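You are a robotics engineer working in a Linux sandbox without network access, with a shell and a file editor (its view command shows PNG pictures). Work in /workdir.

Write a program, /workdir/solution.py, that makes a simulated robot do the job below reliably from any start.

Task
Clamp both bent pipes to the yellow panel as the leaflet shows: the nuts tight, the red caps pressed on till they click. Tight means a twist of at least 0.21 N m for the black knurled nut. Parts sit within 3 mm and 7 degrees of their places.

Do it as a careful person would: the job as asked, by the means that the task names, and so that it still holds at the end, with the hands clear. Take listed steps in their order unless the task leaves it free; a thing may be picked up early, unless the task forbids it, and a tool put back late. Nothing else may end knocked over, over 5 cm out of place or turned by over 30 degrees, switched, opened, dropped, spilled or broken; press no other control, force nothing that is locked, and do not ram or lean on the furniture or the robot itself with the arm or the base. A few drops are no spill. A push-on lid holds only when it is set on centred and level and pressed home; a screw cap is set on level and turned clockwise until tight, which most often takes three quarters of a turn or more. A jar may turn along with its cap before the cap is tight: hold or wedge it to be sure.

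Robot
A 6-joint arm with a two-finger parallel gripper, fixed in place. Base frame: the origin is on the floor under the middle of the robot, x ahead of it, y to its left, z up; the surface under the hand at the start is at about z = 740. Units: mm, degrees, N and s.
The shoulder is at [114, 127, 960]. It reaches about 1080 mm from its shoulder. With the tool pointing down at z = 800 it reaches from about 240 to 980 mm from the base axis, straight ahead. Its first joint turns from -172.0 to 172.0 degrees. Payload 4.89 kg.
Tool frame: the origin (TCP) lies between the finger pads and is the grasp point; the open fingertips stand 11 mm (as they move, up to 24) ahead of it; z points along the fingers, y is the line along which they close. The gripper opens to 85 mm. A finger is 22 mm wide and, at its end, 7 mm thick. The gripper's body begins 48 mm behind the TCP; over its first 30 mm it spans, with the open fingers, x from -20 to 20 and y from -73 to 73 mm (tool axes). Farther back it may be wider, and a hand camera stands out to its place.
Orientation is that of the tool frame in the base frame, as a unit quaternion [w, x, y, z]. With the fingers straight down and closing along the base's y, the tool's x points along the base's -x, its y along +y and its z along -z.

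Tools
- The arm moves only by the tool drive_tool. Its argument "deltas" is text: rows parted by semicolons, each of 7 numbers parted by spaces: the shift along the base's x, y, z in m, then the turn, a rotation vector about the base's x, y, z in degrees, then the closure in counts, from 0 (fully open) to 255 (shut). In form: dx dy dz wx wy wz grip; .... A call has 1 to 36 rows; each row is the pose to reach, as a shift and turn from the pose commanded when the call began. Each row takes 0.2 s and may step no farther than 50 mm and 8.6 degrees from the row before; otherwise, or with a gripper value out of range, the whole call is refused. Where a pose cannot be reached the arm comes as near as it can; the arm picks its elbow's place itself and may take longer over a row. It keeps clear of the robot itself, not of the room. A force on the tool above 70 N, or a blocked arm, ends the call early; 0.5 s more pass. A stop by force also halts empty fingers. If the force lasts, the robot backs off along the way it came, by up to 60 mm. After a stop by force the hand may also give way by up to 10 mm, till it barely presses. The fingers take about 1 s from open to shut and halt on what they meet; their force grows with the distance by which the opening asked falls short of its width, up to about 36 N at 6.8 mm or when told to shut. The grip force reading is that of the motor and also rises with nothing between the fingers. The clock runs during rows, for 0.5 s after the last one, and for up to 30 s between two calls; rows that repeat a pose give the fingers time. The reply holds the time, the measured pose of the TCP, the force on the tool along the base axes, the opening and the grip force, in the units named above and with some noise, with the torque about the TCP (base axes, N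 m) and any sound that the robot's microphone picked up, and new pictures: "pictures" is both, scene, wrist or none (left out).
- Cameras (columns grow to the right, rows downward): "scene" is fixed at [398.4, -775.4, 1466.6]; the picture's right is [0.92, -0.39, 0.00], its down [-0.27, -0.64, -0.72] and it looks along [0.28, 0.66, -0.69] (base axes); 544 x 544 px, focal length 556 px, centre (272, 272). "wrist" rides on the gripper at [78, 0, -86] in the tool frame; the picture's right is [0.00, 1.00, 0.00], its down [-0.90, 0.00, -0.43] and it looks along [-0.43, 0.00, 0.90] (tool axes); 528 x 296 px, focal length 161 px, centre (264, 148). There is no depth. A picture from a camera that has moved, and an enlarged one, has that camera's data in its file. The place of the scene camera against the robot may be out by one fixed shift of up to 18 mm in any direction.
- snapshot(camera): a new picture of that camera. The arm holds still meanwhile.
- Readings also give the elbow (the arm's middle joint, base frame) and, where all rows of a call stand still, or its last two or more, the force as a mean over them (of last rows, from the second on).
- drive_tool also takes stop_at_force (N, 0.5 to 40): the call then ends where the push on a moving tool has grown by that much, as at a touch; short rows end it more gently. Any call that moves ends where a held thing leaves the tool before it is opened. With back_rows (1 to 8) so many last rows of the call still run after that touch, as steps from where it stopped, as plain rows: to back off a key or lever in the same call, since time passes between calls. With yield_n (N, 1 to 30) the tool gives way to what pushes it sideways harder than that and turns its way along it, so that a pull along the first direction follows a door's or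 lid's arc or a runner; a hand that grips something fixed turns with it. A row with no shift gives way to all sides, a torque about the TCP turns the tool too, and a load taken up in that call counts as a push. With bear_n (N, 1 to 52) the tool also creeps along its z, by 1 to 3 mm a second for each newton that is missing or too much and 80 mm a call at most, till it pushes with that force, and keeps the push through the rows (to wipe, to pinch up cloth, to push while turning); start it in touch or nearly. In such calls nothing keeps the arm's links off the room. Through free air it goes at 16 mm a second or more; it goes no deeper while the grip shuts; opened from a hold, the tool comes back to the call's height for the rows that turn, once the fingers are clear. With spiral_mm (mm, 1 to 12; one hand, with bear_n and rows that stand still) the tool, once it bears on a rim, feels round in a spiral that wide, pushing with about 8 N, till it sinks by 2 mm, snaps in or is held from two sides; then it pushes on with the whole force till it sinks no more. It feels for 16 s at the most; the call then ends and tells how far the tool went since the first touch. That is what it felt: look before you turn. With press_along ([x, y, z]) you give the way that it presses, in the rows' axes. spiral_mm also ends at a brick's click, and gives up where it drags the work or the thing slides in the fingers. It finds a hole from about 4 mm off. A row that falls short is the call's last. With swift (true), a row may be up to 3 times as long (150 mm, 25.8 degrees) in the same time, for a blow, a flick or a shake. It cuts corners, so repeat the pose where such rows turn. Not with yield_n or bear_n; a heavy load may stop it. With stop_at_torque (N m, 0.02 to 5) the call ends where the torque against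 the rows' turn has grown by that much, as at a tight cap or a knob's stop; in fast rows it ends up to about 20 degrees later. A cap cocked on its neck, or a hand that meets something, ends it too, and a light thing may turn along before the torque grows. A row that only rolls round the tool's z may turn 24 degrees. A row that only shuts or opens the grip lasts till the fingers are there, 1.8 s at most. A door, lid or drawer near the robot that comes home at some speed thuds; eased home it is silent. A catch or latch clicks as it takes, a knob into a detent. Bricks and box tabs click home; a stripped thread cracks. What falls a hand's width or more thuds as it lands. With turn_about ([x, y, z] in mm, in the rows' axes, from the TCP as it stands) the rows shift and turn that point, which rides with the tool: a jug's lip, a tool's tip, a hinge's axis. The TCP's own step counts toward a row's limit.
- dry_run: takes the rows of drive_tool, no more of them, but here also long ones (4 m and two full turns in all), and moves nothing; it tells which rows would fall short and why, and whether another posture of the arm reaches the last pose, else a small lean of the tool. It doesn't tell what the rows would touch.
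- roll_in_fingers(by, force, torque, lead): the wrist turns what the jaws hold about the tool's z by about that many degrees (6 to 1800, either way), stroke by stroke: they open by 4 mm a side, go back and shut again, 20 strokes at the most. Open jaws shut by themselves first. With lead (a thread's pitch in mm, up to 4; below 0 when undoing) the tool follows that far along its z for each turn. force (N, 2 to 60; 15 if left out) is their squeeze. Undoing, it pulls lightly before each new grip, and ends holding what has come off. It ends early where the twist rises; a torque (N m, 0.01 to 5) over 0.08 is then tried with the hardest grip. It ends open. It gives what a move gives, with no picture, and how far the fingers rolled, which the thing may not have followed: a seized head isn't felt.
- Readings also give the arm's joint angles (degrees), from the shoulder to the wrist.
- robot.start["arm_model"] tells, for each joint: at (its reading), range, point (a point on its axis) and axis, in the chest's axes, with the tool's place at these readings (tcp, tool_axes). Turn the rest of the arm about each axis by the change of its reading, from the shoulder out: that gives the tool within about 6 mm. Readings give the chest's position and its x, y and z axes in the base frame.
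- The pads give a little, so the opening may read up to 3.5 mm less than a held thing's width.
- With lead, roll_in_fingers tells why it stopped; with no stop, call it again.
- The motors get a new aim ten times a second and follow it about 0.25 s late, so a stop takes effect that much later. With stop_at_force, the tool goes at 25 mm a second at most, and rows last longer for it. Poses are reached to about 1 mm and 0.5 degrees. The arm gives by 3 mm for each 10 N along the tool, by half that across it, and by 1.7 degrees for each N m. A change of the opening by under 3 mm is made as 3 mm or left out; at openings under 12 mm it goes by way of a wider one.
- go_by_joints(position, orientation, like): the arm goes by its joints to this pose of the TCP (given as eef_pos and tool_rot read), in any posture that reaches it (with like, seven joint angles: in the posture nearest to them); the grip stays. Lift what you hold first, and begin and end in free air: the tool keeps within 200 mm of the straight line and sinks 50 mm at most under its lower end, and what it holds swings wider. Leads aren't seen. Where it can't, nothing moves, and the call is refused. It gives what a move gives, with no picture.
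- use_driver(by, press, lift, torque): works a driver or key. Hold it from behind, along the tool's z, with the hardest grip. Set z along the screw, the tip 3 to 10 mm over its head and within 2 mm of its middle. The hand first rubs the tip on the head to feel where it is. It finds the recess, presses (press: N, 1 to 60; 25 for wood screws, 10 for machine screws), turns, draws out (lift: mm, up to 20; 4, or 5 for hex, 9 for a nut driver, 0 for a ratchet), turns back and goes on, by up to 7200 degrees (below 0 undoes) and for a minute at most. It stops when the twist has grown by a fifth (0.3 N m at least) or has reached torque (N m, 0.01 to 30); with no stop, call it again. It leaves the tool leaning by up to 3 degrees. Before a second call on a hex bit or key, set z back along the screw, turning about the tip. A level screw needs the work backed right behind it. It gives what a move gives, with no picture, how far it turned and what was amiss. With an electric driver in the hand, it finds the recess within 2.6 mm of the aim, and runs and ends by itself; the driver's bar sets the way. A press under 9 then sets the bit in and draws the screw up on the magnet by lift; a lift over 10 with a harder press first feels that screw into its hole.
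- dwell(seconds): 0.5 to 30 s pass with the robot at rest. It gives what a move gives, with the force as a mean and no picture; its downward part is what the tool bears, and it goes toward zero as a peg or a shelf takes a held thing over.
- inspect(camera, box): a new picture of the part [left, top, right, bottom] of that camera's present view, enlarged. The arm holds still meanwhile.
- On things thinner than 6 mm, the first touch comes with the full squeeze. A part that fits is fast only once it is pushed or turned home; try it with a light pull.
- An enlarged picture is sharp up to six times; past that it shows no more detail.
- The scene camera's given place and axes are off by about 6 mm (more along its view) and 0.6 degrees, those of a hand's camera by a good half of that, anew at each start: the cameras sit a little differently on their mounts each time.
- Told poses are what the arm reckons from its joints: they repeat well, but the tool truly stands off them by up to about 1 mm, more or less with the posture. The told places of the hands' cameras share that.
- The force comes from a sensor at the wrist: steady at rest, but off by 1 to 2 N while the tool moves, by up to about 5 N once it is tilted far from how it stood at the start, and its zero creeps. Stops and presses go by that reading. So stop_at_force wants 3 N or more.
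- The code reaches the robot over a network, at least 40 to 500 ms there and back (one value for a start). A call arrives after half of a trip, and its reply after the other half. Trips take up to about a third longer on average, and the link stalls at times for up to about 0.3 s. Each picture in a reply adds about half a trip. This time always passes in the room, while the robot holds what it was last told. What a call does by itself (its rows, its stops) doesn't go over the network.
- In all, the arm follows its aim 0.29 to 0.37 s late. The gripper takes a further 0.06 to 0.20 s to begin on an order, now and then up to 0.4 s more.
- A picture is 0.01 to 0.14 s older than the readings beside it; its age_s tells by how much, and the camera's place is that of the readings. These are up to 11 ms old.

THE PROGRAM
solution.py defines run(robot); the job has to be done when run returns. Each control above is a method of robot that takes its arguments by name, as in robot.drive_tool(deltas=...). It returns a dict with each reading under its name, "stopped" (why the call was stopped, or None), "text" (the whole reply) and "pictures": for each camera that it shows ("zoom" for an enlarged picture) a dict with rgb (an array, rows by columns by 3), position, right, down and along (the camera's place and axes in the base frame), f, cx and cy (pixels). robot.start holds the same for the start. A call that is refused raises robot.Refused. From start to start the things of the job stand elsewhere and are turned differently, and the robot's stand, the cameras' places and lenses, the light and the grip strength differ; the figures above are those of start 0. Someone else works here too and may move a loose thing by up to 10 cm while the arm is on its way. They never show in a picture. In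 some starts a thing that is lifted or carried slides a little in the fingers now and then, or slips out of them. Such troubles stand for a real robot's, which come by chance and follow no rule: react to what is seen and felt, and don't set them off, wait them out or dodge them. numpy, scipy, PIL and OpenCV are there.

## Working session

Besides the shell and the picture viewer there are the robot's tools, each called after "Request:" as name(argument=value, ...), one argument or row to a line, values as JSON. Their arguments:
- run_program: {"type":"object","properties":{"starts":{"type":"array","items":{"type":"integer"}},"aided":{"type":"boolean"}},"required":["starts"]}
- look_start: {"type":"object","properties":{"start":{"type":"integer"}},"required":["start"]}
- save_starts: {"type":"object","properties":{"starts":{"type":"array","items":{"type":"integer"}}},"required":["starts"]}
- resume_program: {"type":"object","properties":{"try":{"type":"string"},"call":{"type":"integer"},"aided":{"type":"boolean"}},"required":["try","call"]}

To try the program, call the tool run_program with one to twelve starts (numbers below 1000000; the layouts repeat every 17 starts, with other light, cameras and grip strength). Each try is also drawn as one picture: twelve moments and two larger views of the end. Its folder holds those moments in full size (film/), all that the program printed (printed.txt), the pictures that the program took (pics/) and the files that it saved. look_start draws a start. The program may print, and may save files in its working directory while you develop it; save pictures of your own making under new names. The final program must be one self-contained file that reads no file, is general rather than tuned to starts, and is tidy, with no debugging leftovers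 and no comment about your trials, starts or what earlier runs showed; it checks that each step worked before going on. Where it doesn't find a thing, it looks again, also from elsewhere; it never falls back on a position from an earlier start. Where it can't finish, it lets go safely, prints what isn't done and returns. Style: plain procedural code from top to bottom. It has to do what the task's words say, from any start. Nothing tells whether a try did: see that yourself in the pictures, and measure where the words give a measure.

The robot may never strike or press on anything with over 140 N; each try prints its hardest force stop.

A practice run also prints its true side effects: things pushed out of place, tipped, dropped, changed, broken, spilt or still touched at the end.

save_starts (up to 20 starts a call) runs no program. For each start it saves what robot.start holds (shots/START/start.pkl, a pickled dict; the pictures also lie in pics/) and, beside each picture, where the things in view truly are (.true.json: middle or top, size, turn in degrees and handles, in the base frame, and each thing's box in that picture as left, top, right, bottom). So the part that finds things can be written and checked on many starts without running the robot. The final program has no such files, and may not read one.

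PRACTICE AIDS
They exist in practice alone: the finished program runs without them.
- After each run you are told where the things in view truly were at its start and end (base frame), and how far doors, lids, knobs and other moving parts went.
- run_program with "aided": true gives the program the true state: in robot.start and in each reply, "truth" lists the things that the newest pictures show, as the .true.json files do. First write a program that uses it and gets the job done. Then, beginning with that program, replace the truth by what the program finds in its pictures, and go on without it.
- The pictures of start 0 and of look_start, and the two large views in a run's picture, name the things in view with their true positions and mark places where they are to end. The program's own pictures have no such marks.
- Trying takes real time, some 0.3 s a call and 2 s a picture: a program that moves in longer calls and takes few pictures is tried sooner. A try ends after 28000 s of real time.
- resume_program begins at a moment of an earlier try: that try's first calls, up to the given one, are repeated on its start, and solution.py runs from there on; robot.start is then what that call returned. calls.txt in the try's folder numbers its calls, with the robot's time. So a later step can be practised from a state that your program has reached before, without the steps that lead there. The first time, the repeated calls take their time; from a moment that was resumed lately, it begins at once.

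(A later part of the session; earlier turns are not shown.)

```bash
cd /workdir && cat src/e_stray.py
```

```text
# ---------------------------------------------------------------- small parts, however they lie

def depth_in(kind, points):
    """How deep these points of its own frame lie inside a part; below zero they are outside."""
    length, width, height = SIZES[kind]
    x, y, z = np.abs(points[..., 0]), np.abs(points[..., 1]), points[..., 2]
    radius = np.hypot(x, y)
    sides = np.minimum(length / 2 - x, width / 2 - y)
    if kind == "cap":
        bevel = (length / 2 - radius + height - z - 1.8) / np.sqrt(2)
        limits = [length / 2 - radius, bevel, np.maximum(radius - TUBE_RADIUS - np.maximum(0.8 - z, 0), z - CAP_DEPTH)]
    elif kind == "nut":
        bevel = (length / 2 - radius + height - z - 1.0) / np.sqrt(2)
        limits = [length / 2 - radius, bevel, radius - HOLE_RADIUS, np.maximum(NUT_BOSS[0] - radius, z - NUT_BOSS[1])]
    elif kind == "plate":
        limits = [sides, radius - HOLE_RADIUS, np.maximum(y - width / 2, z - height) + PLATE_SHEET]
    else:
        limits = [sides, radius - HOLE_RADIUS, np.hypot(x - GROOVE_OFFSET, z - height * (kind == "lower")) - TUBE_RADIUS]
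    return np.min(limits + [z, height - z], axis=0)


def box_edges(length, width, height):
    corners = grid_of((-length / 2, length / 2), (-width / 2, width / 2), (0, height))
    return [line(a, b, int(max(b - a) / 4) + 1) for a in corners for b in corners if np.sum(a != b) == 1 and sum(b - a) > 0]


@cache
def edges_of(kind):
    """A part's sharp edges, and lines along its round sides; of these only the contour shows."""
    length, width, height = SIZES[kind]
    rings, sides = [(HOLE_RADIUS, 0), (HOLE_RADIUS, height)], []
    if kind == "cap":
        rings = [(8.75, height), (10.2, 15.2), (10.55, -0.2), (TUBE_RADIUS, 0.8), (TUBE_RADIUS, CAP_DEPTH)]
        sides = [(length / 2, 0, 15)]
    elif kind == "nut":
        rings += [(14.8, 14.7), (14.8, NUT_BOSS[1]), (NUT_BOSS[0], 0)]
        sides = [(length / 2, NUT_BOSS[1], height), (NUT_BOSS[0], 0, NUT_BOSS[1])]
    sharp = [ring(radius, z, max(16, int(2 * radius))) for radius, z in rings]
    if kind == "plate":
        sharp += box_edges(length, width, height) + box_edges(length, width - 2 * PLATE_SHEET, height - PLATE_SHEET)
        sharp += [ring(HOLE_RADIUS, height - PLATE_SHEET, 16)]
    elif kind == "lower":
        sharp += box_edges(length, width, height) + [groove_edges()]
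        sharp += [moved_outline(frame(x, y, height, roll=90), ring(TUBE_RADIUS, 0, 16))
                  for x in (-GROOVE_OFFSET, GROOVE_OFFSET) for y in (-width / 2, width / 2)]
    sharp = np.vstack(sharp)
    sharp = sharp[depth_in(kind, sharp[:, :3]) > -0.3]
    smooth = [line((x, y, low), (x, y, high), 2, 0.25) for radius, low, high in sides for x, y in ring(radius, 0)[:, :2]]
    edges = np.vstack([sharp] + smooth)
    return edges, np.arange(len(edges)) >= len(sharp)


def shows(kind, way):
    """Which of a part's edges show when it is seen from this direction of its own frame."""
    edges, smooth = edges_of(kind)
    ray = np.arange(1.0, 45.0)[:, None] * way / np.linalg.norm(way)
    free = lambda steps: (depth_in(kind, edges[:, None, :3] + steps) < 0.25).all(1)
    return free(ray) & (free(-ray) | ~smooth)


def free_outline(kind):
    return lambda eye: edges_of(kind)[0][shows(kind, eye - (0, 0, SIZES[kind][2] / 2))]


@cache
def sight_table(kind):
    """Directions all round a part, and the edges that show from each."""
    index = np.arange(400)
    rise_, turn = 1 - (2 * index + 1) / len(index), index * np.pi * (3 - np.sqrt(5))
    ways = np.c_[np.sqrt(1 - rise_ ** 2)[:, None] * np.c_[np.cos(turn), np.sin(turn)], rise_]
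    return ways, np.array([shows(kind, way) for way in ways])


@cache
def body_of(kind):
    """Points spread through a part's material."""
    points = (np.random.default_rng(0).random((3000, 3)) - (0.5, 0.5, 0)) * SIZES[kind]
    return points[depth_in(kind, points) > 0.5][:80]


def middle_of(kind):
    return frame(z=SIZES[kind][2] / 2)


def turned_over(kind, poses):
    """The poses of a part that fills the same place upside down."""
    return poses @ frame(z=SIZES[kind][2], roll=180)


RESTING_WAYS = [frame(), frame(roll=90), frame(pitch=90), frame(roll=180)]


# ---------------------------------------------------------------- finding things that have fallen

def likeness(kind, colours):
    """How much these colours are those of a thing of this kind (0 to 1)."""
    _, warmth, greenness = tints(colours)
    if COLOURS[kind] == "green":
        lead = (greenness - np.abs(warmth) / 2) / 0.12
    elif COLOURS[kind] == "red":
        lead = np.minimum(-greenness / 0.12, warmth / 0.3)
    else:
        lead = np.minimum(2 - 2.4 * np.abs(warmth / cell.table_warmth), 2 - np.abs(greenness) / 0.06)
    return np.clip(lead, 0, 1)


def covered(picture, shape):
    """Which pixels show these balls."""
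    mask = np.zeros(picture.image.shape[:2], np.uint8)
    depths = carried(inverse(camera_pose(picture)), shape[:, :3])[:, 2]
    for pixel, radius in zip(project(picture, shape[depths > 20, :3]), ((shape[:, 3] + 4.5) * picture.f / depths)[depths > 20]):
        cv2.circle(mask, [int(v) for v in pixel], int(radius + 0.5), 1, -1)
    return mask > 0


def look_alikes(kind):
    """The fixtures and the known things of this kind's colour, as balls."""
    things = [thing for thing in cell.loose + cell.fitted if COLOURS[thing.kind] == COLOURS[kind]]
    shapes = [placed(thing.pose, solid(thing.kind)) for thing in things]
    return np.vstack(shapes + [fixtures() if COLOURS[kind] == "grey" else leaflet_balls()])


def stray_spots(pictures, kind):
    """Places where this kind's colour shows on nothing that is known, the likeliest first."""
    points = table_points(2.0, cell.table + 20)
    known = look_alikes(kind)
    mass = np.zeros(points.shape[:2], np.float32)
    for picture in pictures:
        unknown = likeness(kind, picture.image) * ~covered(picture, known)
        seen = sample(unknown, project(picture, points)) * top_view(picture, points)[3]
        mass = np.maximum(mass, cv2.GaussianBlur(cv2.morphologyEx(seen, cv2.MORPH_OPEN, disc(1)) ** 2, (0, 0), 4))
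    found = peaks(mass, 0.15, 15) & ~behind_leaflet(points)
    found[:7] = found[:, :14] = found[:, -14:] = False
    merit = mass[found] - np.linalg.norm(points[found] - cell.lost_at, axis=1) / 500
    return points[found][np.argsort(-merit)]


def views_round(spot):
    """Close pictures of a place from above and from three sides."""
    rise()
    set_opening(FULL_OPENING)
    pictures = []
    for offset in [(0, 0), (70, 130), (-150, 0), (70, -130)]:
        for tool in views_of(spot, 35.0, offset)[:1]:
            travel(tool)
            pictures.append(close_up(spot + grid_of((-45, 45), (-45, 45), (-20, 25))))
    return pictures


def ground_under(points):
    """The height of the panel or the table under each point."""
    return np.where(over_panel(points), cell.panel[2, 3], cell.table)


def room_for(kind, pictures, spot):
    """A grid of 2 mm round a spot that tells where this kind's colour shows in all the pictures and nothing else is."""
    axes = [np.arange(-66, 67, 2.0)] * 2 + [np.arange(-11, 115, 2.0)]
    points = (grid_of(*axes) + (spot[0], spot[1], cell.table)).reshape(len(axes[0]), -1, 3)
    known = look_alikes(kind)
    like = np.mean([sample(likeness(kind, picture.image) * np.where(covered(picture, known), 0.6, 1), project(picture, points))
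                    for picture in pictures], axis=0)
    taken = points[..., 2] < ground_under(points)
    for thing in cell.loose + cell.fitted:
        if thing.kind in SIZES and apart(thing.pose, frame(*spot)) < 100:
            taken |= depth_in(thing.kind, carried(inverse(thing.pose), points)) > -0.5
    values = np.where(taken, -1.0, like ** 2).reshape([len(axis) for axis in axes])
    return SimpleNamespace(points=points.reshape(-1, 3), values=gaussian_filter(values, 0.7))


def grain_of(picture, spot, blur):
    """For each pixel, how clearly edges run there and which way (as a doubled angle), smoothed by so many mm."""
    pixel_size = carried(inverse(camera_pose(picture)), spot)[2] / picture.f
    down, across = np.gradient(np.log(picture.image + 10), pixel_size, axis=(0, 1))
    energy = (across ** 2 + down ** 2).sum(2, keepdims=True)
    field = np.dstack([(down ** 2 - across ** 2).sum(2), -2 * (across * down).sum(2)]) / (energy + 0.1 ** 2)
    return cv2.GaussianBlur(field.astype(np.float32), (0, 0), blur / pixel_size) * np.hypot(1, blur)


def agreement(kind, poses, picture, grain):
    """For each pose, how much of a part's edges is seen in the picture, less a toll for what should be."""
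    edges, (ways, showing) = edges_of(kind)[0].astype(np.float32), sight_table(kind)
    seen = (inverse(camera_pose(picture)) @ poses).astype(np.float32)
    points, along = carried_by_all(seen, edges[:, :3]), turned(seen, edges[:, 3:])
    flat = points[..., :2] / points[..., 2:]
    right, down = np.moveaxis(along[..., :2] - flat * along[..., 2:], -1, 0)
    length = np.hypot(right, down) + 1e-6
    field = sample(grain, picture.centre + picture.f * flat)
    found = (field[..., 0] * (right ** 2 - down ** 2) + field[..., 1] * 2 * right * down) / length
    to_eye = -np.einsum("pij,pi->pj", seen[:, :3, :3], seen[:, :3, 3])
    return ((found - 0.2 * length) * showing[(to_eye @ ways.T).argmax(1)]).mean(1)


def heights_above_ground(kind, poses):
    points = carried_by_all(poses, edges_of(kind)[0][:, :3])
    return (points[..., 2] - ground_under(points)).min(1)


def match(kind, room, grains, poses):
    """How well a part at each pose fills the room of its colour, fits the pictures' edges and rests on the ground."""
    cells = np.round((carried_by_all(poses, body_of(kind)) - room.points[0]) / 2).astype(int)
    score = room.values[tuple(np.moveaxis(np.clip(cells, 0, np.array(room.values.shape) - 1), -1, 0))].mean(1)
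    if grains:
        score += 4 * np.mean([agreement(kind, poses, *grain) for grain in grains], axis=0)
        score += 0.15 / (1 + heights_above_ground(kind, poses) ** 2)
    return score


def climb(poses, merit, pivot, strides, rounds):
    """Better the poses by random shifts and turns about a pivot; gives them with their scores, the best first."""
    scores = merit(poses)
    for _ in range(rounds):
        steps = cell.chance.normal(size=(len(poses), 6)) * strides * (cell.chance.random((len(poses), 6)) < 0.5)
        tried = poses @ pivot @ nudges(steps) @ inverse(pivot)
        new = merit(tried)
        poses, scores = np.where((new > scores)[:, None, None], tried, poses), np.maximum(new, scores)
    order = np.argsort(-scores)
    return poses[order], scores[order]


def survivors(poses, scores, middle, count):
    """Which of these ranked poses are the best, with a handicap for each better one that is much the same."""
    earlier, handicaps = Counter(), []
    for mark in map(tuple, np.round(np.c_[1.5 * poses[:, :3, 2], (poses @ middle)[:, :3, 3] / 25])):
        handicaps.append(3 * earlier[mark] / count)
        earlier[mark] += 1
    return np.argsort(handicaps - scores)[:count]


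def free_pose(kind, pictures, spot):
    """The pose of a part that lies in any way near this spot, and how sure that is."""
    room, middle, count = room_for(kind, pictures, spot), middle_of(kind), 3000
    weights = gaussian_filter(np.maximum(room.values, 0), 3).ravel() ** 4 + 1e-12
    weights *= np.hypot(*(room.points - spot)[:, :2].T) < 40
    poses = nudges(cell.chance.random((count, 1)) * (0, 0, 0, 0, 0, 360)) @ cell.chance.choice(RESTING_WAYS, count)
    poses[::2, :3, :3] = Rotation.from_quat(cell.chance.normal(size=(count // 2, 4))).as_matrix()
    poses[:, :3, 3] = cell.chance.choice(room.points, count, p=weights / weights.sum())
    strides = np.array([1, 1, 1, 6, 6, 0] if kind in ROUND else [1, 1, 1, 3, 3, 3])
    poses, scores = climb(poses @ inverse(middle), partial(match, kind, room, []), middle, 2.5 * strides, 6)
    for blur, keep, rounds in ((2.5, 1500, 3), (2.0, 400, 25), (1.2, 150, 40), (0.7, 40, 70), (0.4, 10, 90)):
        grains = [(picture, grain_of(picture, spot, blur)) for picture in pictures]
        poses = poses[survivors(poses, scores, middle, keep)]
        poses = np.vstack([poses, turned_over(kind, poses)])
        poses, scores = climb(poses, partial(match, kind, room, grains), middle, 0.7 * blur * strides, rounds)
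    results = []
    for index in survivors(poses, scores, middle, 6):
        pose, support = fit(pictures, free_outline(kind), poses[index], (1, 1, 1, 2, 2, 2 * (kind not in ROUND)), (1.2, 0.8, 0.6))
        results.append((pose, scores[index] + 2 * support))
    return max(results, key=lambda result: result[1])


def settled(kind, pose):
    """This pose made exact, if the part all but lies flat on the table."""
    up = pose[2, :3]
    flat = np.round(up) if kind not in ROUND or abs(up[2]) > 0.7 else up * (1, 1, 0) / np.hypot(*up[:2])
    if up @ flat / max(1, np.linalg.norm(flat)) < np.cos(np.radians(6)) or np.linalg.norm(flat) > 1.1:
        return pose
    middle = pose @ middle_of(kind)
    middle[:3, :3] = middle[:3, :3] @ Rotation.align_vectors([up], [flat])[0].as_matrix()
    height = np.linalg.norm(flat * SIZES[kind]) / 2
    if abs(middle[2, 3] - height - cell.table) > 1.5:
        return pose
    middle[2, 3] = cell.table + height
    return middle @ inverse(middle_of(kind))


def examine(kinds, spot):
    """The likeliest part of these kinds near this spot, taken for the kind that it stands most like."""
    pictures = views_round(spot)
    found = [SimpleNamespace(sureness=0.0)]
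    for model in sorted({"lower" if kind == "upper" else kind for kind in kinds}) if len(pictures) > 2 else []:
        pose, sureness = free_pose(model, pictures, spot)
        note("examined", model, sureness, carried(inverse(cell.panel), pose[:3, 3]), pose[:3, 2], picture=(pictures[1], free_outline(model), pose))  # DEV
        dump_views(pictures, spot, kinds)  # DEV
        twins = {model: pose, "upper": turned_over(model, pose)} if model == "lower" else {model: pose}
        found += [SimpleNamespace(kind=kind, pose=settled(kind, twin), sureness=sureness + twin[2, 2] / 100)
                  for kind, twin in twins.items() if kind in kinds]
    return max(found, key=lambda thing: thing.sureness)


def missing(kind):
    return NEEDED[kind] > sum(thing.kind == kind for thing in cell.loose + cell.fitted)


def look_for_strays(pictures, colour, hints):
    """Go over the places that show this colour until all the small parts of it are known again."""
    visited, doubtful = [], []
    while len(visited) < 8:
        kinds = [kind for kind in SIZES if COLOURS[kind] == colour and missing(kind)]
        if not kinds:
            return
        strays = list(stray_spots(pictures, kinds[0]))
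        spots = [carried(hint.pose, (0, 0, 20)) for hint in hints if hint.kind in SIZES and COLOURS[hint.kind] == colour]
        spots += strays[:3] + studs_near(cell.lost_at) + strays[3:]
        spot = next((spot for spot in spots if all(np.hypot(*(spot - old)[:2]) > 22 for old in visited)), None)
        if spot is None:
            break
        visited.append(spot)
        thing = examine(kinds, spot)
        if thing.sureness > LIKELY:
            (cell.loose if thing.sureness > SURE else doubtful).append(thing)
    for thing in sorted(doubtful, key=lambda thing: -thing.sureness):
        if missing(thing.kind) and all(apart(thing.pose, other.pose) > 10 for other in cell.loose):
            cell.loose.append(thing)


def studs_near(point):
    """The middles of the clamps that lie near this point, the nearest first."""
    middles = [seat("upper", index)[:3, 3] for index in range(len(STUDS))]
    distance = lambda middle: np.hypot(*(middle - point)[:2])
    return sorted((middle for middle in middles if distance(middle) < 100), key=distance)


def steel_bands(picture, kind):
    """Where a picture of the table shows narrow bands of bare steel; less so on what is known."""
    bands = cv2.morphologyEx(likeness(kind, picture.image), cv2.MORPH_TOPHAT, disc(10))
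    return np.where(covered(picture, look_alikes(kind)), 0.4 * bands, bands)


def tube_match(kind, bands, poses):
    """For each pose, how well the level part of a pipe runs along these pictures' bands."""
    points = carried_by_all(poses, np.vstack(pipe_runs(kind))[:, :3] + (0, 0, BAND_RISE))
    return np.mean([sample(band, project(picture, points)).mean(1) for picture, band in bands], axis=0)


def spot_pipe(pictures, kind):
    """The rough, level pose of a pipe that may lie on the panel or on other things."""
    bands = [(picture, steel_bands(picture, kind)) for picture in pictures]
    guesses = []
    for height in cell.table + np.array([10, 25, 40]):
        points = table_points(3.0, height)
        seen = np.max([sample(band, project(picture, points)) * top_view(picture, points)[3] for picture, band in bands], axis=0)
        seen = cv2.GaussianBlur(cv2.dilate(seen, disc(1)) * ~behind_leaflet(points), (0, 0), 1.5)
        pose, score = best_match(seen, [run[:, :3] for run in pipe_runs(kind)], range(0, 360, 4), 3.0)
        guesses.append((score, raised(pose, height - pose[2, 3])))
    note("spot pipe", [(round(float(s), 2), p[:2, 3], round(yaw_of(p))) for s, p in guesses])  # DEV
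    return max(guesses, key=lambda guess: guess[0])[1]


def free_pipe_pose(kind, pictures, guess):
    """The pose of a pipe that lies somewhat as guessed, but may be tilted."""
    middle = frame(-PIPES[kind].length / 2)
    strides = np.array([1, 1, 1, 1, 1, 0.7])
    poses = guess @ middle @ nudges(cell.chance.normal(size=(1500, 6)) * 12 * strides) @ inverse(middle)
    for blur, keep in ((7.0, 1500), (4.0, 300), (2.0, 30)):
        bands = [(picture, cv2.GaussianBlur(steel_bands(picture, kind), (0, 0), blur)) for picture in pictures]
        poses, scores = climb(poses[:keep], partial(tube_match, kind, bands), middle, 0.5 * blur * strides, 60)
    note("free pipe", kind, scores[0], poses[0][:3, 3], poses[0][:3, 2], picture=(pictures[0], partial(tube_outline, kind), poses[0]))  # DEV
    return poses[0]


def fit_mouths(kind, pictures, pose):
    """A pipe's pose made exact by close pictures of its mouths, and the share of their rims that is seen."""
    ends = [frame(*end) for end in pipe_ends(kind)]
    rims = np.vstack([moved_outline(end, mouth_outline(FROM_ABOVE)) for end in ends])
    shown = [(picture, visible_outline(picture, lambda eye: rims, pose)) for picture in pictures]
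    merit = lambda poses: sum(edge_strength(picture, edges, poses) for picture, edges in shown if len(edges))
    poses = pose @ nudges(cell.chance.normal(size=(600, 6)) * (2, 2, 1, 1, 0.7, 0.7))
    poses, _ = climb(poses, merit, frame(), (0.7, 0.7, 0.3, 0.4, 0.3, 0.3), 40)
    return fit(pictures, lambda eye: rims, poses[0], (2, 2, 1, 2, 2, 2), (1, 0.6, 0.4, 0.3))


def look_for_pipe(pictures, kind, hints):
    """Find a pipe again, flat on the table or wherever else it has come to lie."""
    for hint in hints:
        pose = measure_pipe(kind, hint.pose) if hint.kind == kind else None
        if pose is not None:
            cell.loose.append(SimpleNamespace(kind=kind, pose=pose))
            return
    guess = spot_pipe(pictures, kind)
    x, y, _ = carried(guess, (-PIPES[kind].length / 2, 0, 0))
    travel(straightened(hovering(tool_pose(), 250)))
    views = [look_down_on(x, y + beside, back) for beside, back in ((0, 200), (140, 40), (-140, 40))]
    pose = free_pipe_pose(kind, views, guess)
    close = [picture for end in carried(pose, pipe_ends(kind)) for picture in views_round(end)]
    dump("pipe%d.pkl" % cell.reading["t"], pictures + views + close, kind=kind)  # DEV
    pose, support = fit_mouths(kind, close, pose)
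    note("pipe mouths", kind, support, pose[:3, 3], pose[:3, 2], picture=(views[0], partial(tube_outline, kind), pose))  # DEV
    if support > 0.4:
        cell.loose.append(SimpleNamespace(kind=kind, pose=pose))


# ---------------------------------------------------------------- standing fallen parts up again

def stands_free(thing):
    """Whether a thing stands on the bare table the way up in which it is fitted."""
    foot = thing.pose[2, 3] - TUBE_RADIUS * (thing.kind in PIPES)
    return thing.pose[2, 2] > 0.9999 and abs(foot - cell.table) < 0.5


def odd_plans(thing, jaw):
    """Random ways to pinch a part along the y of this frame in its middle, and to set it down flat.

    Each has a cost, the grip, and the part's pose over the origin of the table when it is set down."""
    kind, count = thing.kind, 4000
    size = np.abs(np.round(jaw[:3, :3])).T @ SIZES[kind] if kind not in ROUND or jaw[2, 2] < 0.5 else SIZES[kind]
    width, tip = size[1], tip_length(size[1])
    face = grid_of(np.arange(-28, 28.1, 1.0), [width / 2 - 0.15], np.arange(-28, 28.1, 1.0))
    face = face[np.minimum(*(depth_in(kind, carried(jaw, face * (1, side, 1))) for side in (1, -1))) > 0]
    face = face[cell.chance.permutation(len(face))]
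    area, face = len(face) / len(face[:200]), face[:200]
    leans, sideways, depth = (cell.chance.uniform(-limit, limit, (count, 1)) for limit in (180, 24, 20))
    tools = nudges(leans * (0, 0, 0, 0, 1, 0)) @ nudges(sideways * (1, 0, 0, 0, 0, 0) + (tip - depth) * (0, 0, 1, 0, 0, 0)) @ POINTING_DOWN
    picks = thing.pose @ jaw @ tools
    bottom = carried(thing.pose, solid(kind)[:, :3])[:, 2].min()
    usable = (picks[:, 2, 2] < -0.42) & (hand_heights(picks, width).min(1) > bottom + 1.3)
    tools, picks = tools[usable], picks[usable]
    on_pad = carried_by_all(inverse(tools), face)
    touching = (np.abs(on_pad[..., 0]) < 10) & (on_pad[..., 2] < tip - 1) & (on_pad[..., 2] > tip - 25)
    hold = np.minimum(touching.sum(1) * area, 90) + 1e-6
    lever = np.linalg.norm(touching @ face[:, ::2], axis=1) / np.maximum(touching.sum(1), 1)
    plans = []
    for quarter in range(4):
        rest = frame(z=size[0 if quarter % 2 else 2] / 2, pitch=90 * quarter)
        goal, puts = rest @ inverse(jaw), rest @ tools
        heights = np.minimum(hand_heights(puts, width), hand_heights(picks, width) - bottom)
        tips, body = heights.min(1), heights[:, :2].min(1)
        costs = (100 * (1 - goal[2, 2]) + 250 / hold + lever / 4 + 12 * (2 + puts[:, 2, 2] + picks[:, 2, 2])
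                 + 6 / np.clip(tips, 0.1, 4) + 60 / np.clip(body, 0.1, 20))
        plans += [SimpleNamespace(thing=thing, cost=costs[i], goal=goal, grip=SimpleNamespace(pose=jaw @ tools[i], width=width))
                  for i in np.flatnonzero((hold > 9) & (puts[:, 2, 2] < -0.42) & (tips > 1.3) & (body > 5))]
    return plans


def jaws_for(kind):
    """Frames in a part's middle along whose y the fingers can close on it."""
    turns = range(0, 360, 15 if kind in ROUND else 90)
    return [middle_of(kind) @ turn for turn in [frame(yaw=yaw) for yaw in turns] + [frame(roll=90), frame(roll=-90)]]


def free_spots(around, near):
    """The three roomiest places on the table that are not far from a point, nor near the table's edges."""
    points = table_points(15.0, cell.table)[6:-20, 9:-9]
    gaps = cKDTree(around[:, :2]).query(points[..., :2])[0]
    merit = (np.minimum(gaps, 100) - np.linalg.norm(points - near, axis=2) / 15).astype(np.float32)
    best = peaks(merit, -np.inf, 3) & (gaps > 45)
    return points[best][np.argsort(-merit[best])[:3]]


def sequel_cost(kind, pose, around):
    """How awkward it will be to take a part that lies on its side at this pose, with the hand leaning over its top."""
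    if abs(pose[2, 2]) > 0.5:
        return 0.0
    middle = (pose @ middle_of(kind))[:3, 3]
    over_top = frame(*middle + (0, 0, 10), np.degrees(np.arctan2(pose[1, 2], pose[0, 2])), 45) @ frame(z=25)
    return min(min(tool_cost(over_top @ frame(yaw=flip) @ POINTING_DOWN, 60, around), 50) for flip in (0, 180))


def plan_righting(thing):
    """The best way to take a part as it lies and set it on the bare table, as near upright as can be; or None."""
    around = obstacles(without=thing)
    with_thing = np.vstack([around, placed(thing.pose, solid(thing.kind))])
    spots = free_spots(around, thing.pose[:3, 3])
    plans = [plan for jaw in jaws_for(thing.kind) if abs((thing.pose @ jaw)[2, 1]) < 0.65 for plan in odd_plans(thing, jaw)]
    for upright in (1, 0, -1):
        group = sorted((plan for plan in plans if round(plan.goal[2, 2]) == upright), key=lambda plan: plan.cost)
        group = group[:150] + group[150::len(group) // 600 + 1]
        for plan in group:
            plan.cost += tool_cost(thing.pose @ plan.grip.pose, plan.grip.width + FINGER_PLAY, with_thing)
        for plan in sorted((plan for plan in group if np.isfinite(plan.cost)), key=lambda plan: plan.cost)[:10]:
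            goals = [frame(*spot, yaw) @ plan.goal for spot in spots for yaw in range(0, 360, 20)]
            costs = [tool_cost(goal @ plan.grip.pose, plan.grip.width + RELEASE_PLAY, around)
                     + sequel_cost(thing.kind, goal, around) for goal in goals]
            if np.isfinite(min(costs, default=np.inf)):
                plan.goal = goals[np.argmin(costs)]
                return plan
    return None


def right(thing):
    """Take a fallen part and set it on the bare table, a quarter turn nearer to upright; false if it has no grip."""
    plan = plan_righting(thing)
    note("RIGHT", thing.kind, thing.pose[:3, 2], plan and (plan.cost, plan.grip.width, tilt_of(thing.pose @ plan.grip.pose), tilt_of(plan.goal @ plan.grip.pose), plan.goal[:3, 2], plan.goal[:3, 3]))  # DEV
    cell.lost_at = thing.pose[:3, 3]
    if plan is None:
        return False
    if grasp(plan):
        stuck = feel(raised(tool_pose(), 60), 15)
        if not stuck and carry(plan.goal):
            set_down(plan.goal)
            cell.lost_at = plan.goal[:3, 3]
        let_go()
    return True


def take_stock(offset=0.0):
    """Find all loose things again, and stand those that have fallen upright on the bare table."""
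    for _ in range(12):
        pictures, seen = survey(offset)
        unmoved = lambda old, new: stands_free(old) and old.kind == new.kind and apart(old.pose, new.pose) < 4
        hints = [new for new in seen if not any(unmoved(old, new) for old in cell.loose)]
        cell.loose = [old for old in cell.loose if any(unmoved(old, new) for new in seen)]
        for kind in filter(missing, PIPES):
            look_for_pipe(pictures, kind, hints)
        for colour in ("green", "red", "grey"):
            look_for_strays(pictures, colour, hints)
        fallen = [thing for thing in cell.loose if thing.kind in SIZES and not stands_free(thing)]
        note("STOCK", [kind for kind in NEEDED if missing(kind)], [thing.kind for thing in fallen])  # DEV
        if not any(right(thing) for thing in sorted(fallen, key=lambda thing: -(thing.pose @ middle_of(thing.kind))[2, 3])):
            return
```

```bash
cd /workdir && cat src/f_fit.py src/g_job.py; cat dev/notes.py dev/x_slip.py
```

```text
# ---------------------------------------------------------------- seating things

def work_in(home, across, span, gripped=True):
    """Bear on a thing and drag it to and fro until it drops into its seat.

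    The tool touches the thing, and stands at home once that is seated. The seats have sharp rims,
    on which a straight push does not centre anything. Gives the number of drags, or None if they fail."""
    for _ in range(6):
        if load()[2] < BEARING - 2 and above_of(home) > -3:
            bear()
    twists = iter([0.0, 0.8, -1.6, 2.4, -3.2] + [1.6, -1.6] * 20)
    offset, way, drags = 0.0, 1, 0
    first = lowest = above_of(home)
    log = ["%.1f(%.0f)" % (above_of(home), load()[2])]  # DEV
    while drags < 40 and 0.6 + 0.025 * drags < above_of(home) < 15:
        if not gripped and way * offset >= span and above_of(home) < first - 1:
            break
        twist = 0.0
        if above_of(home) > lowest + 0.6 or way * offset >= span or -way * load() @ across > SIDE_FORCE:
            way, lowest, twist = -way, above_of(home), next(twists)
            log.append("R(%.0f,%.0f)" % (load() @ across, load()[2]))  # DEV
        lowest = min(lowest, above_of(home))
        offset, drags = offset + 1.2 * way, drags + 1
        bear(1.2 * way * across, twist)
        log.append("%.1f" % above_of(home))  # DEV
    seated = above_of(home) < 1.6
    if gripped and drags:
        bear(-offset * across)
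    note("work in", seated, offset, " ".join(log), "end %.1f" % above_of(home))  # DEV
    shove((0, 0, 1.5))
    return drags if seated else None


def pointing_at(spot, width):
    """The tool pose with the fingertips on either side of this spot along its y, the handier way round."""
    poses = [spot @ frame(z=tip_length(width), yaw=yaw) @ POINTING_DOWN for yaw in (0, 180)]
    return min(poses, key=lambda pose: abs(arm_posture(pose).roll))


def touch(spot, width):
    """Set the fingertips on top of something; gives the tool's pose if it were level with the spot."""
    home = pointing_at(spot, width)
    come_down(raised(home, -4), width)
    return home


def excess_height(kind, index):
    """How much too high a part on a stud stands, by touch."""
    follow_panel()
    home = touch(seat(kind, index) @ frame(z=SIZES[kind][2], yaw=90), 16 if kind == "nut" else 38)
    return above_of(home)


def slip_over(plan, entry):
    """Lower the held part over the stud or tube that it meets so far above its goal.

    Gives the tool's pose with the part as low as the fingers can take it, or None if it finds no way in."""
    home = plan.goal @ inverse(plan.grip.held)
    short = 6.0 if plan.thing.kind == "plate" and plan.grip.width > PLATE_SIZE[1] else 0.0
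    for force in (5, 6, 8):
        feel(raised(home, short or -3), force)
        note("down", plan.thing.kind, tool_pose()[:3, 3] - home[:3, 3], "entry", entry, cell.reading["ft_force"])  # DEV
        if not holding(plan.grip):
            return None
        if not 9 < above_of(home) < entry - 2.5:
            break
    if above_of(home) > entry - 2.5:
        drive([np.zeros(6)] * 2, bear_n=8, spiral_mm=4, press_along=[0, 0, -1])
        note("spiral", tool_pose()[:3, 3] - home[:3, 3], cell.reading["ft_force"], cell.reading["stopped"])  # DEV
        shove((0, 0, 1))
        if above_of(home) > entry - 2.5:
            return None
        home[:2, 3] = tool_pose()[:2, 3]
    return raised(home, short) if holding(plan.grip) else None


def catching_way(kind, index):
    """The level direction in which a part may catch on the rims of its seat."""
    return seat(kind, index)[:3, 0 if kind == "upper" else 1]


def reseat(kind, index):
    """Square a clamp half, with its plate if it has one, and work it down again."""
    half = "upper" if kind == "plate" else kind
    length = HALF_SIZE[0]
    at_ends = lambda: pointing_at(seat(half, index) @ frame(z=7, yaw=90), length)
    come_down(at_ends(), length + 20)
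    set_opening(0)
    set_opening(length + 20)
    excess = excess_height(kind, index)
    note("RESEAT", kind, index, excess)  # DEV
    if excess > SEATED:
        come_down(at_ends(), length + FINGER_PLAY)
        set_opening(0)
        work_in(raised(tool_pose(), -excess), catching_way(half, index), 4.5)
        set_opening(length + RELEASE_PLAY)


def make_sure_of(kind, index):
    """Feel that a clamp half or plate is down on its seat, and seat it again if it is not."""
    for allowed in (SEATED, SEATED, 1.5 * SEATED, 2 * SEATED, 2 * SEATED):
        excess = excess_height(kind, index)
        note("excess", kind, index, excess)  # DEV
        if excess < -3:
            break
        if excess < allowed:
            return
        reseat(kind, index)
    raise Failed(f"the {NAMES[kind]} is not down on its seat")


# ---------------------------------------------------------------- the steps of the leaflet

def aim_for(kind, index):
    """Where a small part belongs as things stand now, and how far the stud or tube that takes it rises above that."""
    follow_panel()
    goal = seat(kind, index)
    if kind != "cap":
        return goal, cell.panel[2, 3] + STUD_TOP - goal[2, 3]
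    mouth = visit_mouth(goal[:3, 3] + (0, 0, CAP_DEPTH), 2.0)
    if mouth is None:
        raise Failed("a pipe's end is not where it belongs")
    goal[:2, 3] = mouth[:2]
    return goal, CAP_DEPTH


def set_on(kind, index):
    """Fetch a part and lower it over its stud or tube; gives the tool's pose for it to be home, and still holds it."""
    for _ in range(6):
        goal, gap = aim_for(kind, index)
        plan = fetch(kind, goal)
        entry = gap - (PLATE_SIZE[2] - PLATE_SHEET if kind == "plate" else 0)
        cell.snaps = 0
        home = slip_over(plan, entry) if bring(plan, gap + 6) else None
        if home is not None:
            cell.fitted.append(SimpleNamespace(kind=kind, pose=goal))
            return home
        if not put_back():
            take_stock()
    raise Failed(f"a {NAMES[kind]} does not go on")


def fit_clamp_part(kind, index):
    if kind == "plate":
        make_sure_of("upper", index)
    home = set_on(kind, index)
    if kind != "plate" or above_of(home) > 1.2:
        work_in(home, catching_way(kind, index), 4.5)
    let_go()
    make_sure_of(kind, index)


def lay_pipe(plan):
    """Lay the held pipe onto the lower halves, or only shift it there; false if it does not get there."""
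    grip = plan.grip
    if apart(plan.thing.pose, plan.goal) < 15 and np.linalg.norm(turn_between(plan.thing.pose, plan.goal)) < 4:
        move(raised(plan.goal, plan.thing.pose[2, 3] - plan.goal[2, 3] + 1) @ inverse(grip.held), 3.0)
    elif carry(plan.goal):
        move(raised(plan.goal, 55) @ inverse(grip.held), 20.0)
        measure_pipe_in_hand(plan.thing.kind, grip)
        move(raised(plan.goal, 48) @ inverse(grip.held))
    home = plan.goal @ inverse(grip.held)
    if holding(grip):
        feel(raised(home, 0.5), 4)
    note("pipe down", tool_pose()[:3, 3] - home[:3, 3], cell.reading["ft_force"], opening())  # DEV
    if not holding(grip) or above_of(home) > 12:
        return False
    let_go()
    return True


def bed_pipe(kind):
    """Work the pipe into its three grooves with the fingertips, until it lies deep in all of them."""
    deep, drags = 0, None
    for index in (2, 0, 1) * 4:
        if drags != 0:
            follow_panel()
        outward = GROOVE_OFFSET * (1 if kind == "outer" else -1) * (-1 if STUDS[index][1] < 0 else 1)
        crown = seat("upper", index) @ frame(outward, 0, TUBE_RADIUS)
        drags = work_in(touch(crown, 20), -crown[:3, 0], 10, gripped=False)
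        deep = 0 if drags is None else 1 if drags else deep + 1
        if deep == 3:
            break
    rise()
    return deep > 0


def fit_pipe(kind, _):
    for allowed in (2.3, 2.6, 3.0, 3.0, 3.5, 4.0, 4.0):
        follow_panel()
        goal = seat(kind)
        plan = fetch(kind, goal)
        lying = measure_pipe(kind, goal) if lay_pipe(plan) else None
        if lying is None:
            if not put_back():
                take_stock()
            continue
        marks = np.vstack([pipe_ends(kind), (0, 0, 0)])
        misses = (carried(lying, marks) - carried(goal, marks))[:, :2]
        note("pipe lies", kind, misses.ravel(), lying[2, 3] - goal[2, 3], yaw_of(lying) - yaw_of(goal))  # DEV
        if max(np.abs(misses[:2]).max(), abs(misses[2, 1]) / 1.3) < allowed:
            if bed_pipe(kind):
                cell.fitted.append(SimpleNamespace(kind=kind, pose=seat(kind)))
                return
            lying = measure_pipe(kind, seat(kind))
        if lying is not None:
            cell.loose.append(SimpleNamespace(kind=kind, pose=lying))
    raise Failed(f"the {NAMES[kind]} does not go into its grooves")


def check_pipe(kind, _):
    if not bed_pipe(kind):
        raise Failed(f"the {NAMES[kind]} has left its grooves")


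def twist_on():
    """Grip the nut hard and turn it on bit by bit; gives the greatest twist that it stood, in N m."""
    slack = cell.reading["ft_torque"][2]
    set_opening(0)
    twists = [0.0]
    while len(twists) < 25 and max(twists) < TWIST_WANTED:
        drive([[0, 0, 0, 0, 0, -1.5]])
        twists.append(cell.reading["ft_torque"][2] - slack)
    note("twist", max(twists), slack, np.array(twists), cell.reading["grasp_force"])  # DEV
    set_opening(NUT_SIZE[0] + FINGER_PLAY)
    return max(twists)


def roll(home, degrees, torque):
    """Screw the nut on or off with the fingers at this pose; true if the twist rose to the torque."""
    move(home)
    cell.reading = cell.robot.roll_in_fingers(by=degrees, force=20, torque=torque, lead=np.sign(degrees) * THREAD_PITCH)
    stopped = cell.reading["stopped"]
    note("rolled", cell.reading.get("fingers rolled"), stopped, cell.reading.get("heard"), tool_pose()[:3, 3] - home[:3, 3])  # DEV
    set_opening(NUT_SIZE[0] + FINGER_PLAY)
    return bool(stopped)


def tighten(index):
    """Screw the nut down until it is both tight and low on its plate."""
    stopped = False
    for _ in range(6):
        height = excess_height("nut", index)
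        note("nut height", index, height)  # DEV
        home = pointing_at(seat("nut", index) @ frame(z=7), NUT_SIZE[0])
        come_down(home, NUT_SIZE[0] + FINGER_PLAY)
        if height < 2 and twist_on() >= TWIST_NEEDED:
            return
        if height >= 2 and stopped:
            roll(home, -540, 1.0)
            reseat("plate", index)
            stopped = False
        else:
            stopped = any(roll(home, 1080, 0.2) for _ in range(3))
    raise Failed("a nut does not come tight")


def fit_nut(kind, index):
    make_sure_of("plate", index)
    set_on(kind, index)
    let_go()
    tighten(index)


def check_nut(_, index):
    tighten(index)


def fit_cap(kind, index):
    set_on(kind, index)
    let_go()
    for turn in (0, 90, 45):
        home = touch(cell.fitted[-1].pose @ frame(z=CAP_SIZE[2], yaw=turn), 0)
        note("cap touched", above_of(home), cell.snaps)  # DEV
        while not cell.snaps and load()[2] < CAP_FORCE and above_of(home) > -3:
            shove((0, 0, -1.5))
        note("cap pressed", above_of(home), cell.snaps, cell.reading["ft_force"])  # DEV
        shove((0, 0, -1.5))
        rise()
        if cell.snaps:
            return
    raise Failed("a cap does not click")


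def withdraw():
    """Set down whatever is still held, and take the open hand clear of the work."""
    try:
        put_back()
        set_opening(FULL_OPENING)
        travel(viewpoint(*cell.panel[:2, 3] - (60, 0), cell.table + 350))
    except (Failed, cell.robot.Refused) as trouble:
        print(f"The hand could not be taken right away: {trouble}.")
        set_opening(FULL_OPENING)


def run(robot):
    begin(robot)
    studs = (2, 0, 1)
    steps = ([(fit_clamp_part, "lower", index) for index in studs]
             + [(fit_pipe, "outer", 0), (fit_pipe, "inner", 0), (check_pipe, "outer", 0)]
             + [(fit_clamp_part, kind, index) for kind in ("upper", "plate") for index in studs]
             + [(fit_nut, "nut", index) for index in studs]
             + [(check_nut, "nut", index) for index in studs[:2]]
             + [(fit_cap, "cap", index) for index in range(4)])
    try:
        calibrate()
        _, cell.loose = survey()
        note("found", sorted(thing.kind for thing in cell.loose), cell.panel[:3, 3], yaw_of(cell.panel))  # DEV
        while steps:
            step, kind, index = steps[0]
            checkpoint(len(steps), kind, index)  # DEV
            step(kind, index)
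            steps.pop(0)
        print("Both pipes are clamped, the nuts are tight and the caps have clicked.")
    except (Failed, robot.Refused) as trouble:
        print(f"Stopped: {trouble}.")
        left = Counter(NAMES[kind] for step, kind, _ in steps if step not in (check_pipe, check_nut))
        print("Not done: " + ", ".join(f"{count} x {name}" for name, count in left.items()) + ".")
    withdraw()


import pickle
np.set_printoptions(precision=2,suppress=True,linewidth=200)
_count=[0]
def note(*a,picture=None):
    tag=''
    if picture is not None:
        p,outline,pose=picture; _count[0]+=1; tag='[n%03d]'%_count[0]
        raw=np.clip(p.image+.5,0,255).astype(np.uint8); im=raw.copy()
        if outline is not None:
            E=visible_outline(p,outline,pose)
            for u,v in project(p,carried(pose,E[:,:3])): cv2.circle(im,(int((u-.5)*16),int((v-.5)*16)),13,(255,0,255),-1,cv2.LINE_AA,4)
        cv2.imwrite('n%03d_%s.jpg'%(_count[0],'_'.join(str(x) for x in a[:2] if isinstance(x,str)).replace(' ','')),im[...,::-1])
        q=SimpleNamespace(**vars(p)); q.image=raw
        pickle.dump(dict(p=q,pose=pose,mounts=cell.mounts,args=a),open('n%03d.pkl'%_count[0],'wb'))
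    print('%6.1f'%cell.reading['t'],*['%.2f'%x if isinstance(x,(float,np.floating)) else str(x) for x in a],tag,flush=True)
def checkpoint(left,kind,index):
    d={k:v for k,v in vars(cell).items() if k not in('robot',)}
    pickle.dump(d,open('s%02d.state'%left,'wb')); print('== STEP',left,kind,index,'t=%.1f'%cell.reading['t'],flush=True)
def restore(robot,path):
    vars(cell).update(pickle.load(open(path,'rb'))); cell.robot=robot; cell.chance=np.random.default_rng(0); vars(cell).setdefault('lost_at',cell.panel[:3,3]); cell.reading=robot.dwell(seconds=.5)
def slim(P): return [SimpleNamespace(**{**vars(p),'image':np.clip(p.image+.5,0,255).astype(np.uint8)}) for p in P]
def dump(name,P,**kw):
    pickle.dump(dict(pics=slim(P),cell={k:v for k,v in vars(cell).items() if k not in('robot','start','first_view','reading','chance')},**kw),open(name,'wb'))
_ex=[0,None]
def dump_views(P,spot,kinds):
    if P is not _ex[1]: _ex[0]+=1; _ex[1]=P; dump('ex%02d.pkl'%_ex[0],P,spot=spot,kinds=kinds); print('   ex%02d'%_ex[0])
_failed_init=Failed.__init__
def _init(self,*a):
    import traceback; _failed_init(self,*a)
    print('FAILED:',a,[f.name for f in traceback.extract_stack()[-7:-1]],tool_pose()[:3,3],cell.reading['ft_force'],flush=True)
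Failed.__init__=_init

# emulated drops, for practice only
import random
DROPS=dict(rate=0.0,kinds=None,panel=0.5,left=99)
_rng=random.Random(0)
_carry=carry
def carry(pose):
    kind,grip=cell.in_hand.thing.kind,cell.in_hand.grip
    import inspect as _i
    if _i.stack()[1].function in('bring','lay_pipe') and DROPS['left']>0 and (DROPS['kinds'] is None or kind in DROPS['kinds']) and _rng.random()<DROPS['rate']:
        DROPS['left']-=1
        rise(carrying_height(kind))
        if holding(grip):
            goal=pulled_in(hovering(pose@inverse(grip.held),carrying_height(kind))); first=straightened(tool_pose())
            limit = cell.panel[0, 3] + PANEL_SIZE[0] / 2 - (220.0 if kind in PIPES else 0.0)
            if _rng.random()<DROPS['panel']:
                travel(goal,220.0 if kind in PIPES else 0.0)
                d=goal[:2,3]-first[:2,3]; d=d/np.linalg.norm(d)*_rng.uniform(0,110 if kind not in PIPES else 140)
                move(frame(-d[0],-d[1],0)@goal)
            else:
                if first[0,3]>limit: first[0,3]=limit
                s=_rng.uniform(0,0.7); first[:2,3]+=s*(goal[:2,3]-first[:2,3]); travel(first)
            w=cell.closure; cell.closure=int(255-2.975*(grip.width+25))
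            a=_rng.uniform(0,6.28)
            drive([[i*10*np.cos(a),i*10*np.sin(a),0,0,0,0] for i in (1,2,3)]); cell.lost_at=tool_pose()[:3,3]
            note('DROPPED',kind,carried(inverse(cell.panel),cell.lost_at)); set_opening(0)
            return False
    return _carry(pose)
_begin=begin
def begin(robot):
    _begin(robot); _rng.seed(int(np.asarray(robot.start['pictures']['scene']['rgb']).sum()))
def skip_tighten():
    global tighten
    tighten=lambda index: None
```

```bash
cd /workdir && grep -H "EVENT" runs/0[3-6]*/printed.txt | grep -v "snap\|left the tool" | cut -c1-260 | tail -40; ls runs/060_start55 | head -30; ls runs | tail -30
```

```text
runs/046_start51/printed.txt: 154.1 EVENT thud None [809.5 284.7 866.4] 85.00 
runs/046_start51/printed.txt: 229.2 EVENT thud None [848.7  57.2 893.4] 85.00 
runs/046_start51/printed.txt: 270.4 EVENT thud None [677.2 -13.3 893.7] 84.60 
runs/046_start51/printed.txt: 311.4 EVENT thud None [ 629.4 -198.3  869.1] 85.00 
runs/046_start51/printed.txt: 342.9 EVENT None stopped in row 1: the force on the tool passed its limit at 478 N (the readings are from after the stop); the commanded pose is now the measured one [ 798.  -263.6  816.7] 64.40 
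runs/046_start51/printed.txt: 343.7 EVENT None stopped in row 1: the force on the tool passed its limit at 357 N (the readings are from after the stop); the commanded pose is now the measured one [ 799.8 -259.4  802.1] 80.00 
runs/046_start51/printed.txt: 345.2 EVENT None stopped in row 2: the arm was blocked (forearm on something outside); the commanded pose is now the measured one [ 868.6 -293.1  822.6] 85.00 
runs/046_start52/printed.txt:  99.2 EVENT thud None [719.1 227.8 901.4] 84.80 
runs/046_start52/printed.txt: 162.4 EVENT thud None [ 726.7 -251.4  891.3] 85.20 
runs/046_start52/printed.txt: 195.4 EVENT thud None [ 583.2 -255.4  892.4] 84.80 
runs/046_start52/printed.txt: 298.2 EVENT thud None [ 744.1 -309.6  877.8] 85.20 
runs/046_start52/printed.txt: 349.5 EVENT thud None [714.4  -6.  859.1] 85.20 
runs/046_start52/printed.txt: 407.4 EVENT thud, thud None [ 505.6 -447.8  893.4] 85.20 
runs/046_start52/printed.txt: 434.6 EVENT thud None [615.9 253.9 863.5] 85.20 
runs/046_start53/printed.txt:  81.6 EVENT thud None [867.9  -1.6 901.3] 84.80 
runs/046_start53/printed.txt: 158.7 EVENT thud None [ 735.2 -103.4  876.5] 84.80 
runs/046_start53/printed.txt: 213.5 EVENT thud None [655.8  66.5 868.7] 84.80 
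runs/046_start53/printed.txt: 240.6 EVENT thud None [ 721.9 -212.6  862.9] 85.20 
runs/046_start53/printed.txt: 293.2 EVENT thud None [ 711.9 -330.1  875.4] 84.80 
runs/046_start53/printed.txt: 437.6 EVENT thud None [ 792.7 -352.   897.2] 85.20 
runs/060_start54/printed.txt:  31.2 EVENT None stopped in row 4: the force on the tool passed its limit at 70 N (the readings are from after the stop); the commanded pose is now the measured one [723.  -76.9 776.6] 19.60 
runs/060_start54/printed.txt: 158.9 EVENT thud None [671.8  73.5 885.6] 80.80 
runs/060_start54/printed.txt:1161.4 EVENT thud None [664.6 -56.1 886.1] 80.80 
runs/060_start54/printed.txt:2479.2 EVENT thud None [ 600.  -501.1  885.9] 45.60 
runs/060_start54/printed.txt:2909.1 EVENT thud None [ 631.8 -102.3  885.6] 45.60 
runs/060_start54/printed.txt:3399.4 EVENT thud None [ 632.9 -265.8  885.4] 45.60 
runs/060_start54/printed.txt:3544.3 EVENT thud None [645.8 -92.9 885.6] 45.60 
runs/060_start54/printed.txt:3714.5 EVENT thud None [700.5  65.3 886. ] 45.60 
calls.txt
ex01.pkl
film
film.png
n001.pkl
n001_look_lower.jpg
n002.pkl
n002_inhand_lower.jpg
n003.pkl
n003_look_lower.jpg
n004.pkl
n004_inhand_lower.jpg
n005.pkl
n005_look_lower.jpg
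n006.pkl
n006_examined_lower.jpg
n007.pkl
n007_look_lower.jpg
n008.pkl
n008_inhand_lower.jpg
n009.pkl
n009_mouth.jpg
n010.pkl
n010_mouth.jpg
n011.pkl
n011_mouth.jpg
n012.pkl
n012_inhand_outer.jpg
n013.pkl
n013_mouth.jpg
043_start41
043_start42
043_start43
044_start43
044_start44
044_start45
044_start46
044_start47
044_start48
044_start49
044_start50
045_start45
046_start51
046_start52
046_start53
047_start51
048_start51
049_start51
050_start43
051_start43
052_start43
053_start43
054_start43
055_start43
056_start43
057_start43
058_start43
059_start43
060_start54
060_start55
```

```bash
cd /workdir && sed -n 10,30p runs/060_start54/calls.txt | cut -c1-250; head -12 runs/060_start54/printed.txt | cut -c1-220; ls runs/060_start54 | grep -v "^n[0-9]\|^ex\|^s[0-9]"; grep -h "EVENT" runs/0[0-6]*/printed.txt | grep "limit" | cut -c1-200
```

```text
10 20.1 s snapshot
11 23.4 s drive_tool
12 23.9 s snapshot
13 26.5 s drive_tool
14 29.1 s drive_tool
15 31.2 s drive_tool
16 33.8 s drive_tool
17 36.0 s drive_tool
18 38.1 s drive_tool
19 38.6 s inspect
20 40.1 s drive_tool
21 42.1 s drive_tool
22 42.6 s inspect
23 46.2 s drive_tool
24 46.7 s inspect
25 49.2 s drive_tool
26 49.7 s inspect
27 53.1 s drive_tool
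28 53.6 s inspect
29 57.0 s drive_tool
30 57.5 s inspect
  23.4 all sides 1.00 
  31.2 EVENT None stopped in row 4: the force on the tool passed its limit at 70 N (the readings are from after the stop); the commanded pose is now the measured one [723.  -76.9 776.6] 19.60 
  38.1 panel [-0.04 -0.21] 0.01 1.00 
  60.0 found ['cap', 'cap', 'cap', 'cap', 'inner', 'lower', 'lower', 'lower', 'nut', 'nut', 'nut', 'outer', 'plate', 'plate', 'plate', 'upper', 'upper', 'upper'] [768.36 -77.19 752.65] 0.07 
== STEP 21 lower 2 t=60.0
  72.2 panel [0.04 0.15] -0.02 1.00 
  79.0 look lower 0.79 1.00 [-0.03  0.07] [n001]
  88.2 gripped lower 30.00 lean 0.00 29.90 36.60 [0.5, -0.4, 0.9] [608.21 417.76 770.99] 
  97.0 in hand lower 0.98 [-0.84  0.34 -0.03] [ 0.03 -0.41 -0.07] 29.90 [n002]
 103.1 down lower [ 0.26 -0.61  0.13] entry 50.50 [0.3, -0.4, 1.1] 
 106.1 work in True 0.00 -0.1(7) end -0.1 
 117.2 panel [-0.07 -0.46] 0.02 1.00 
calls.txt
film
film.png
pics
pipe472.pkl
printed.txt
solution.py
 342.9 EVENT None stopped in row 1: the force on the tool passed its limit at 478 N (the readings are from after the stop); the commanded pose is now the measured one [ 798.  -263.6  816.7] 64.40 
 343.7 EVENT None stopped in row 1: the force on the tool passed its limit at 357 N (the readings are from after the stop); the commanded pose is now the measured one [ 799.8 -259.4  802.1] 80.00 
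  31.2 EVENT None stopped in row 4: the force on the tool passed its limit at 70 N (the readings are from after the stop); the commanded pose is now the measured one [723.  -76.9 776.6] 19.60 
```

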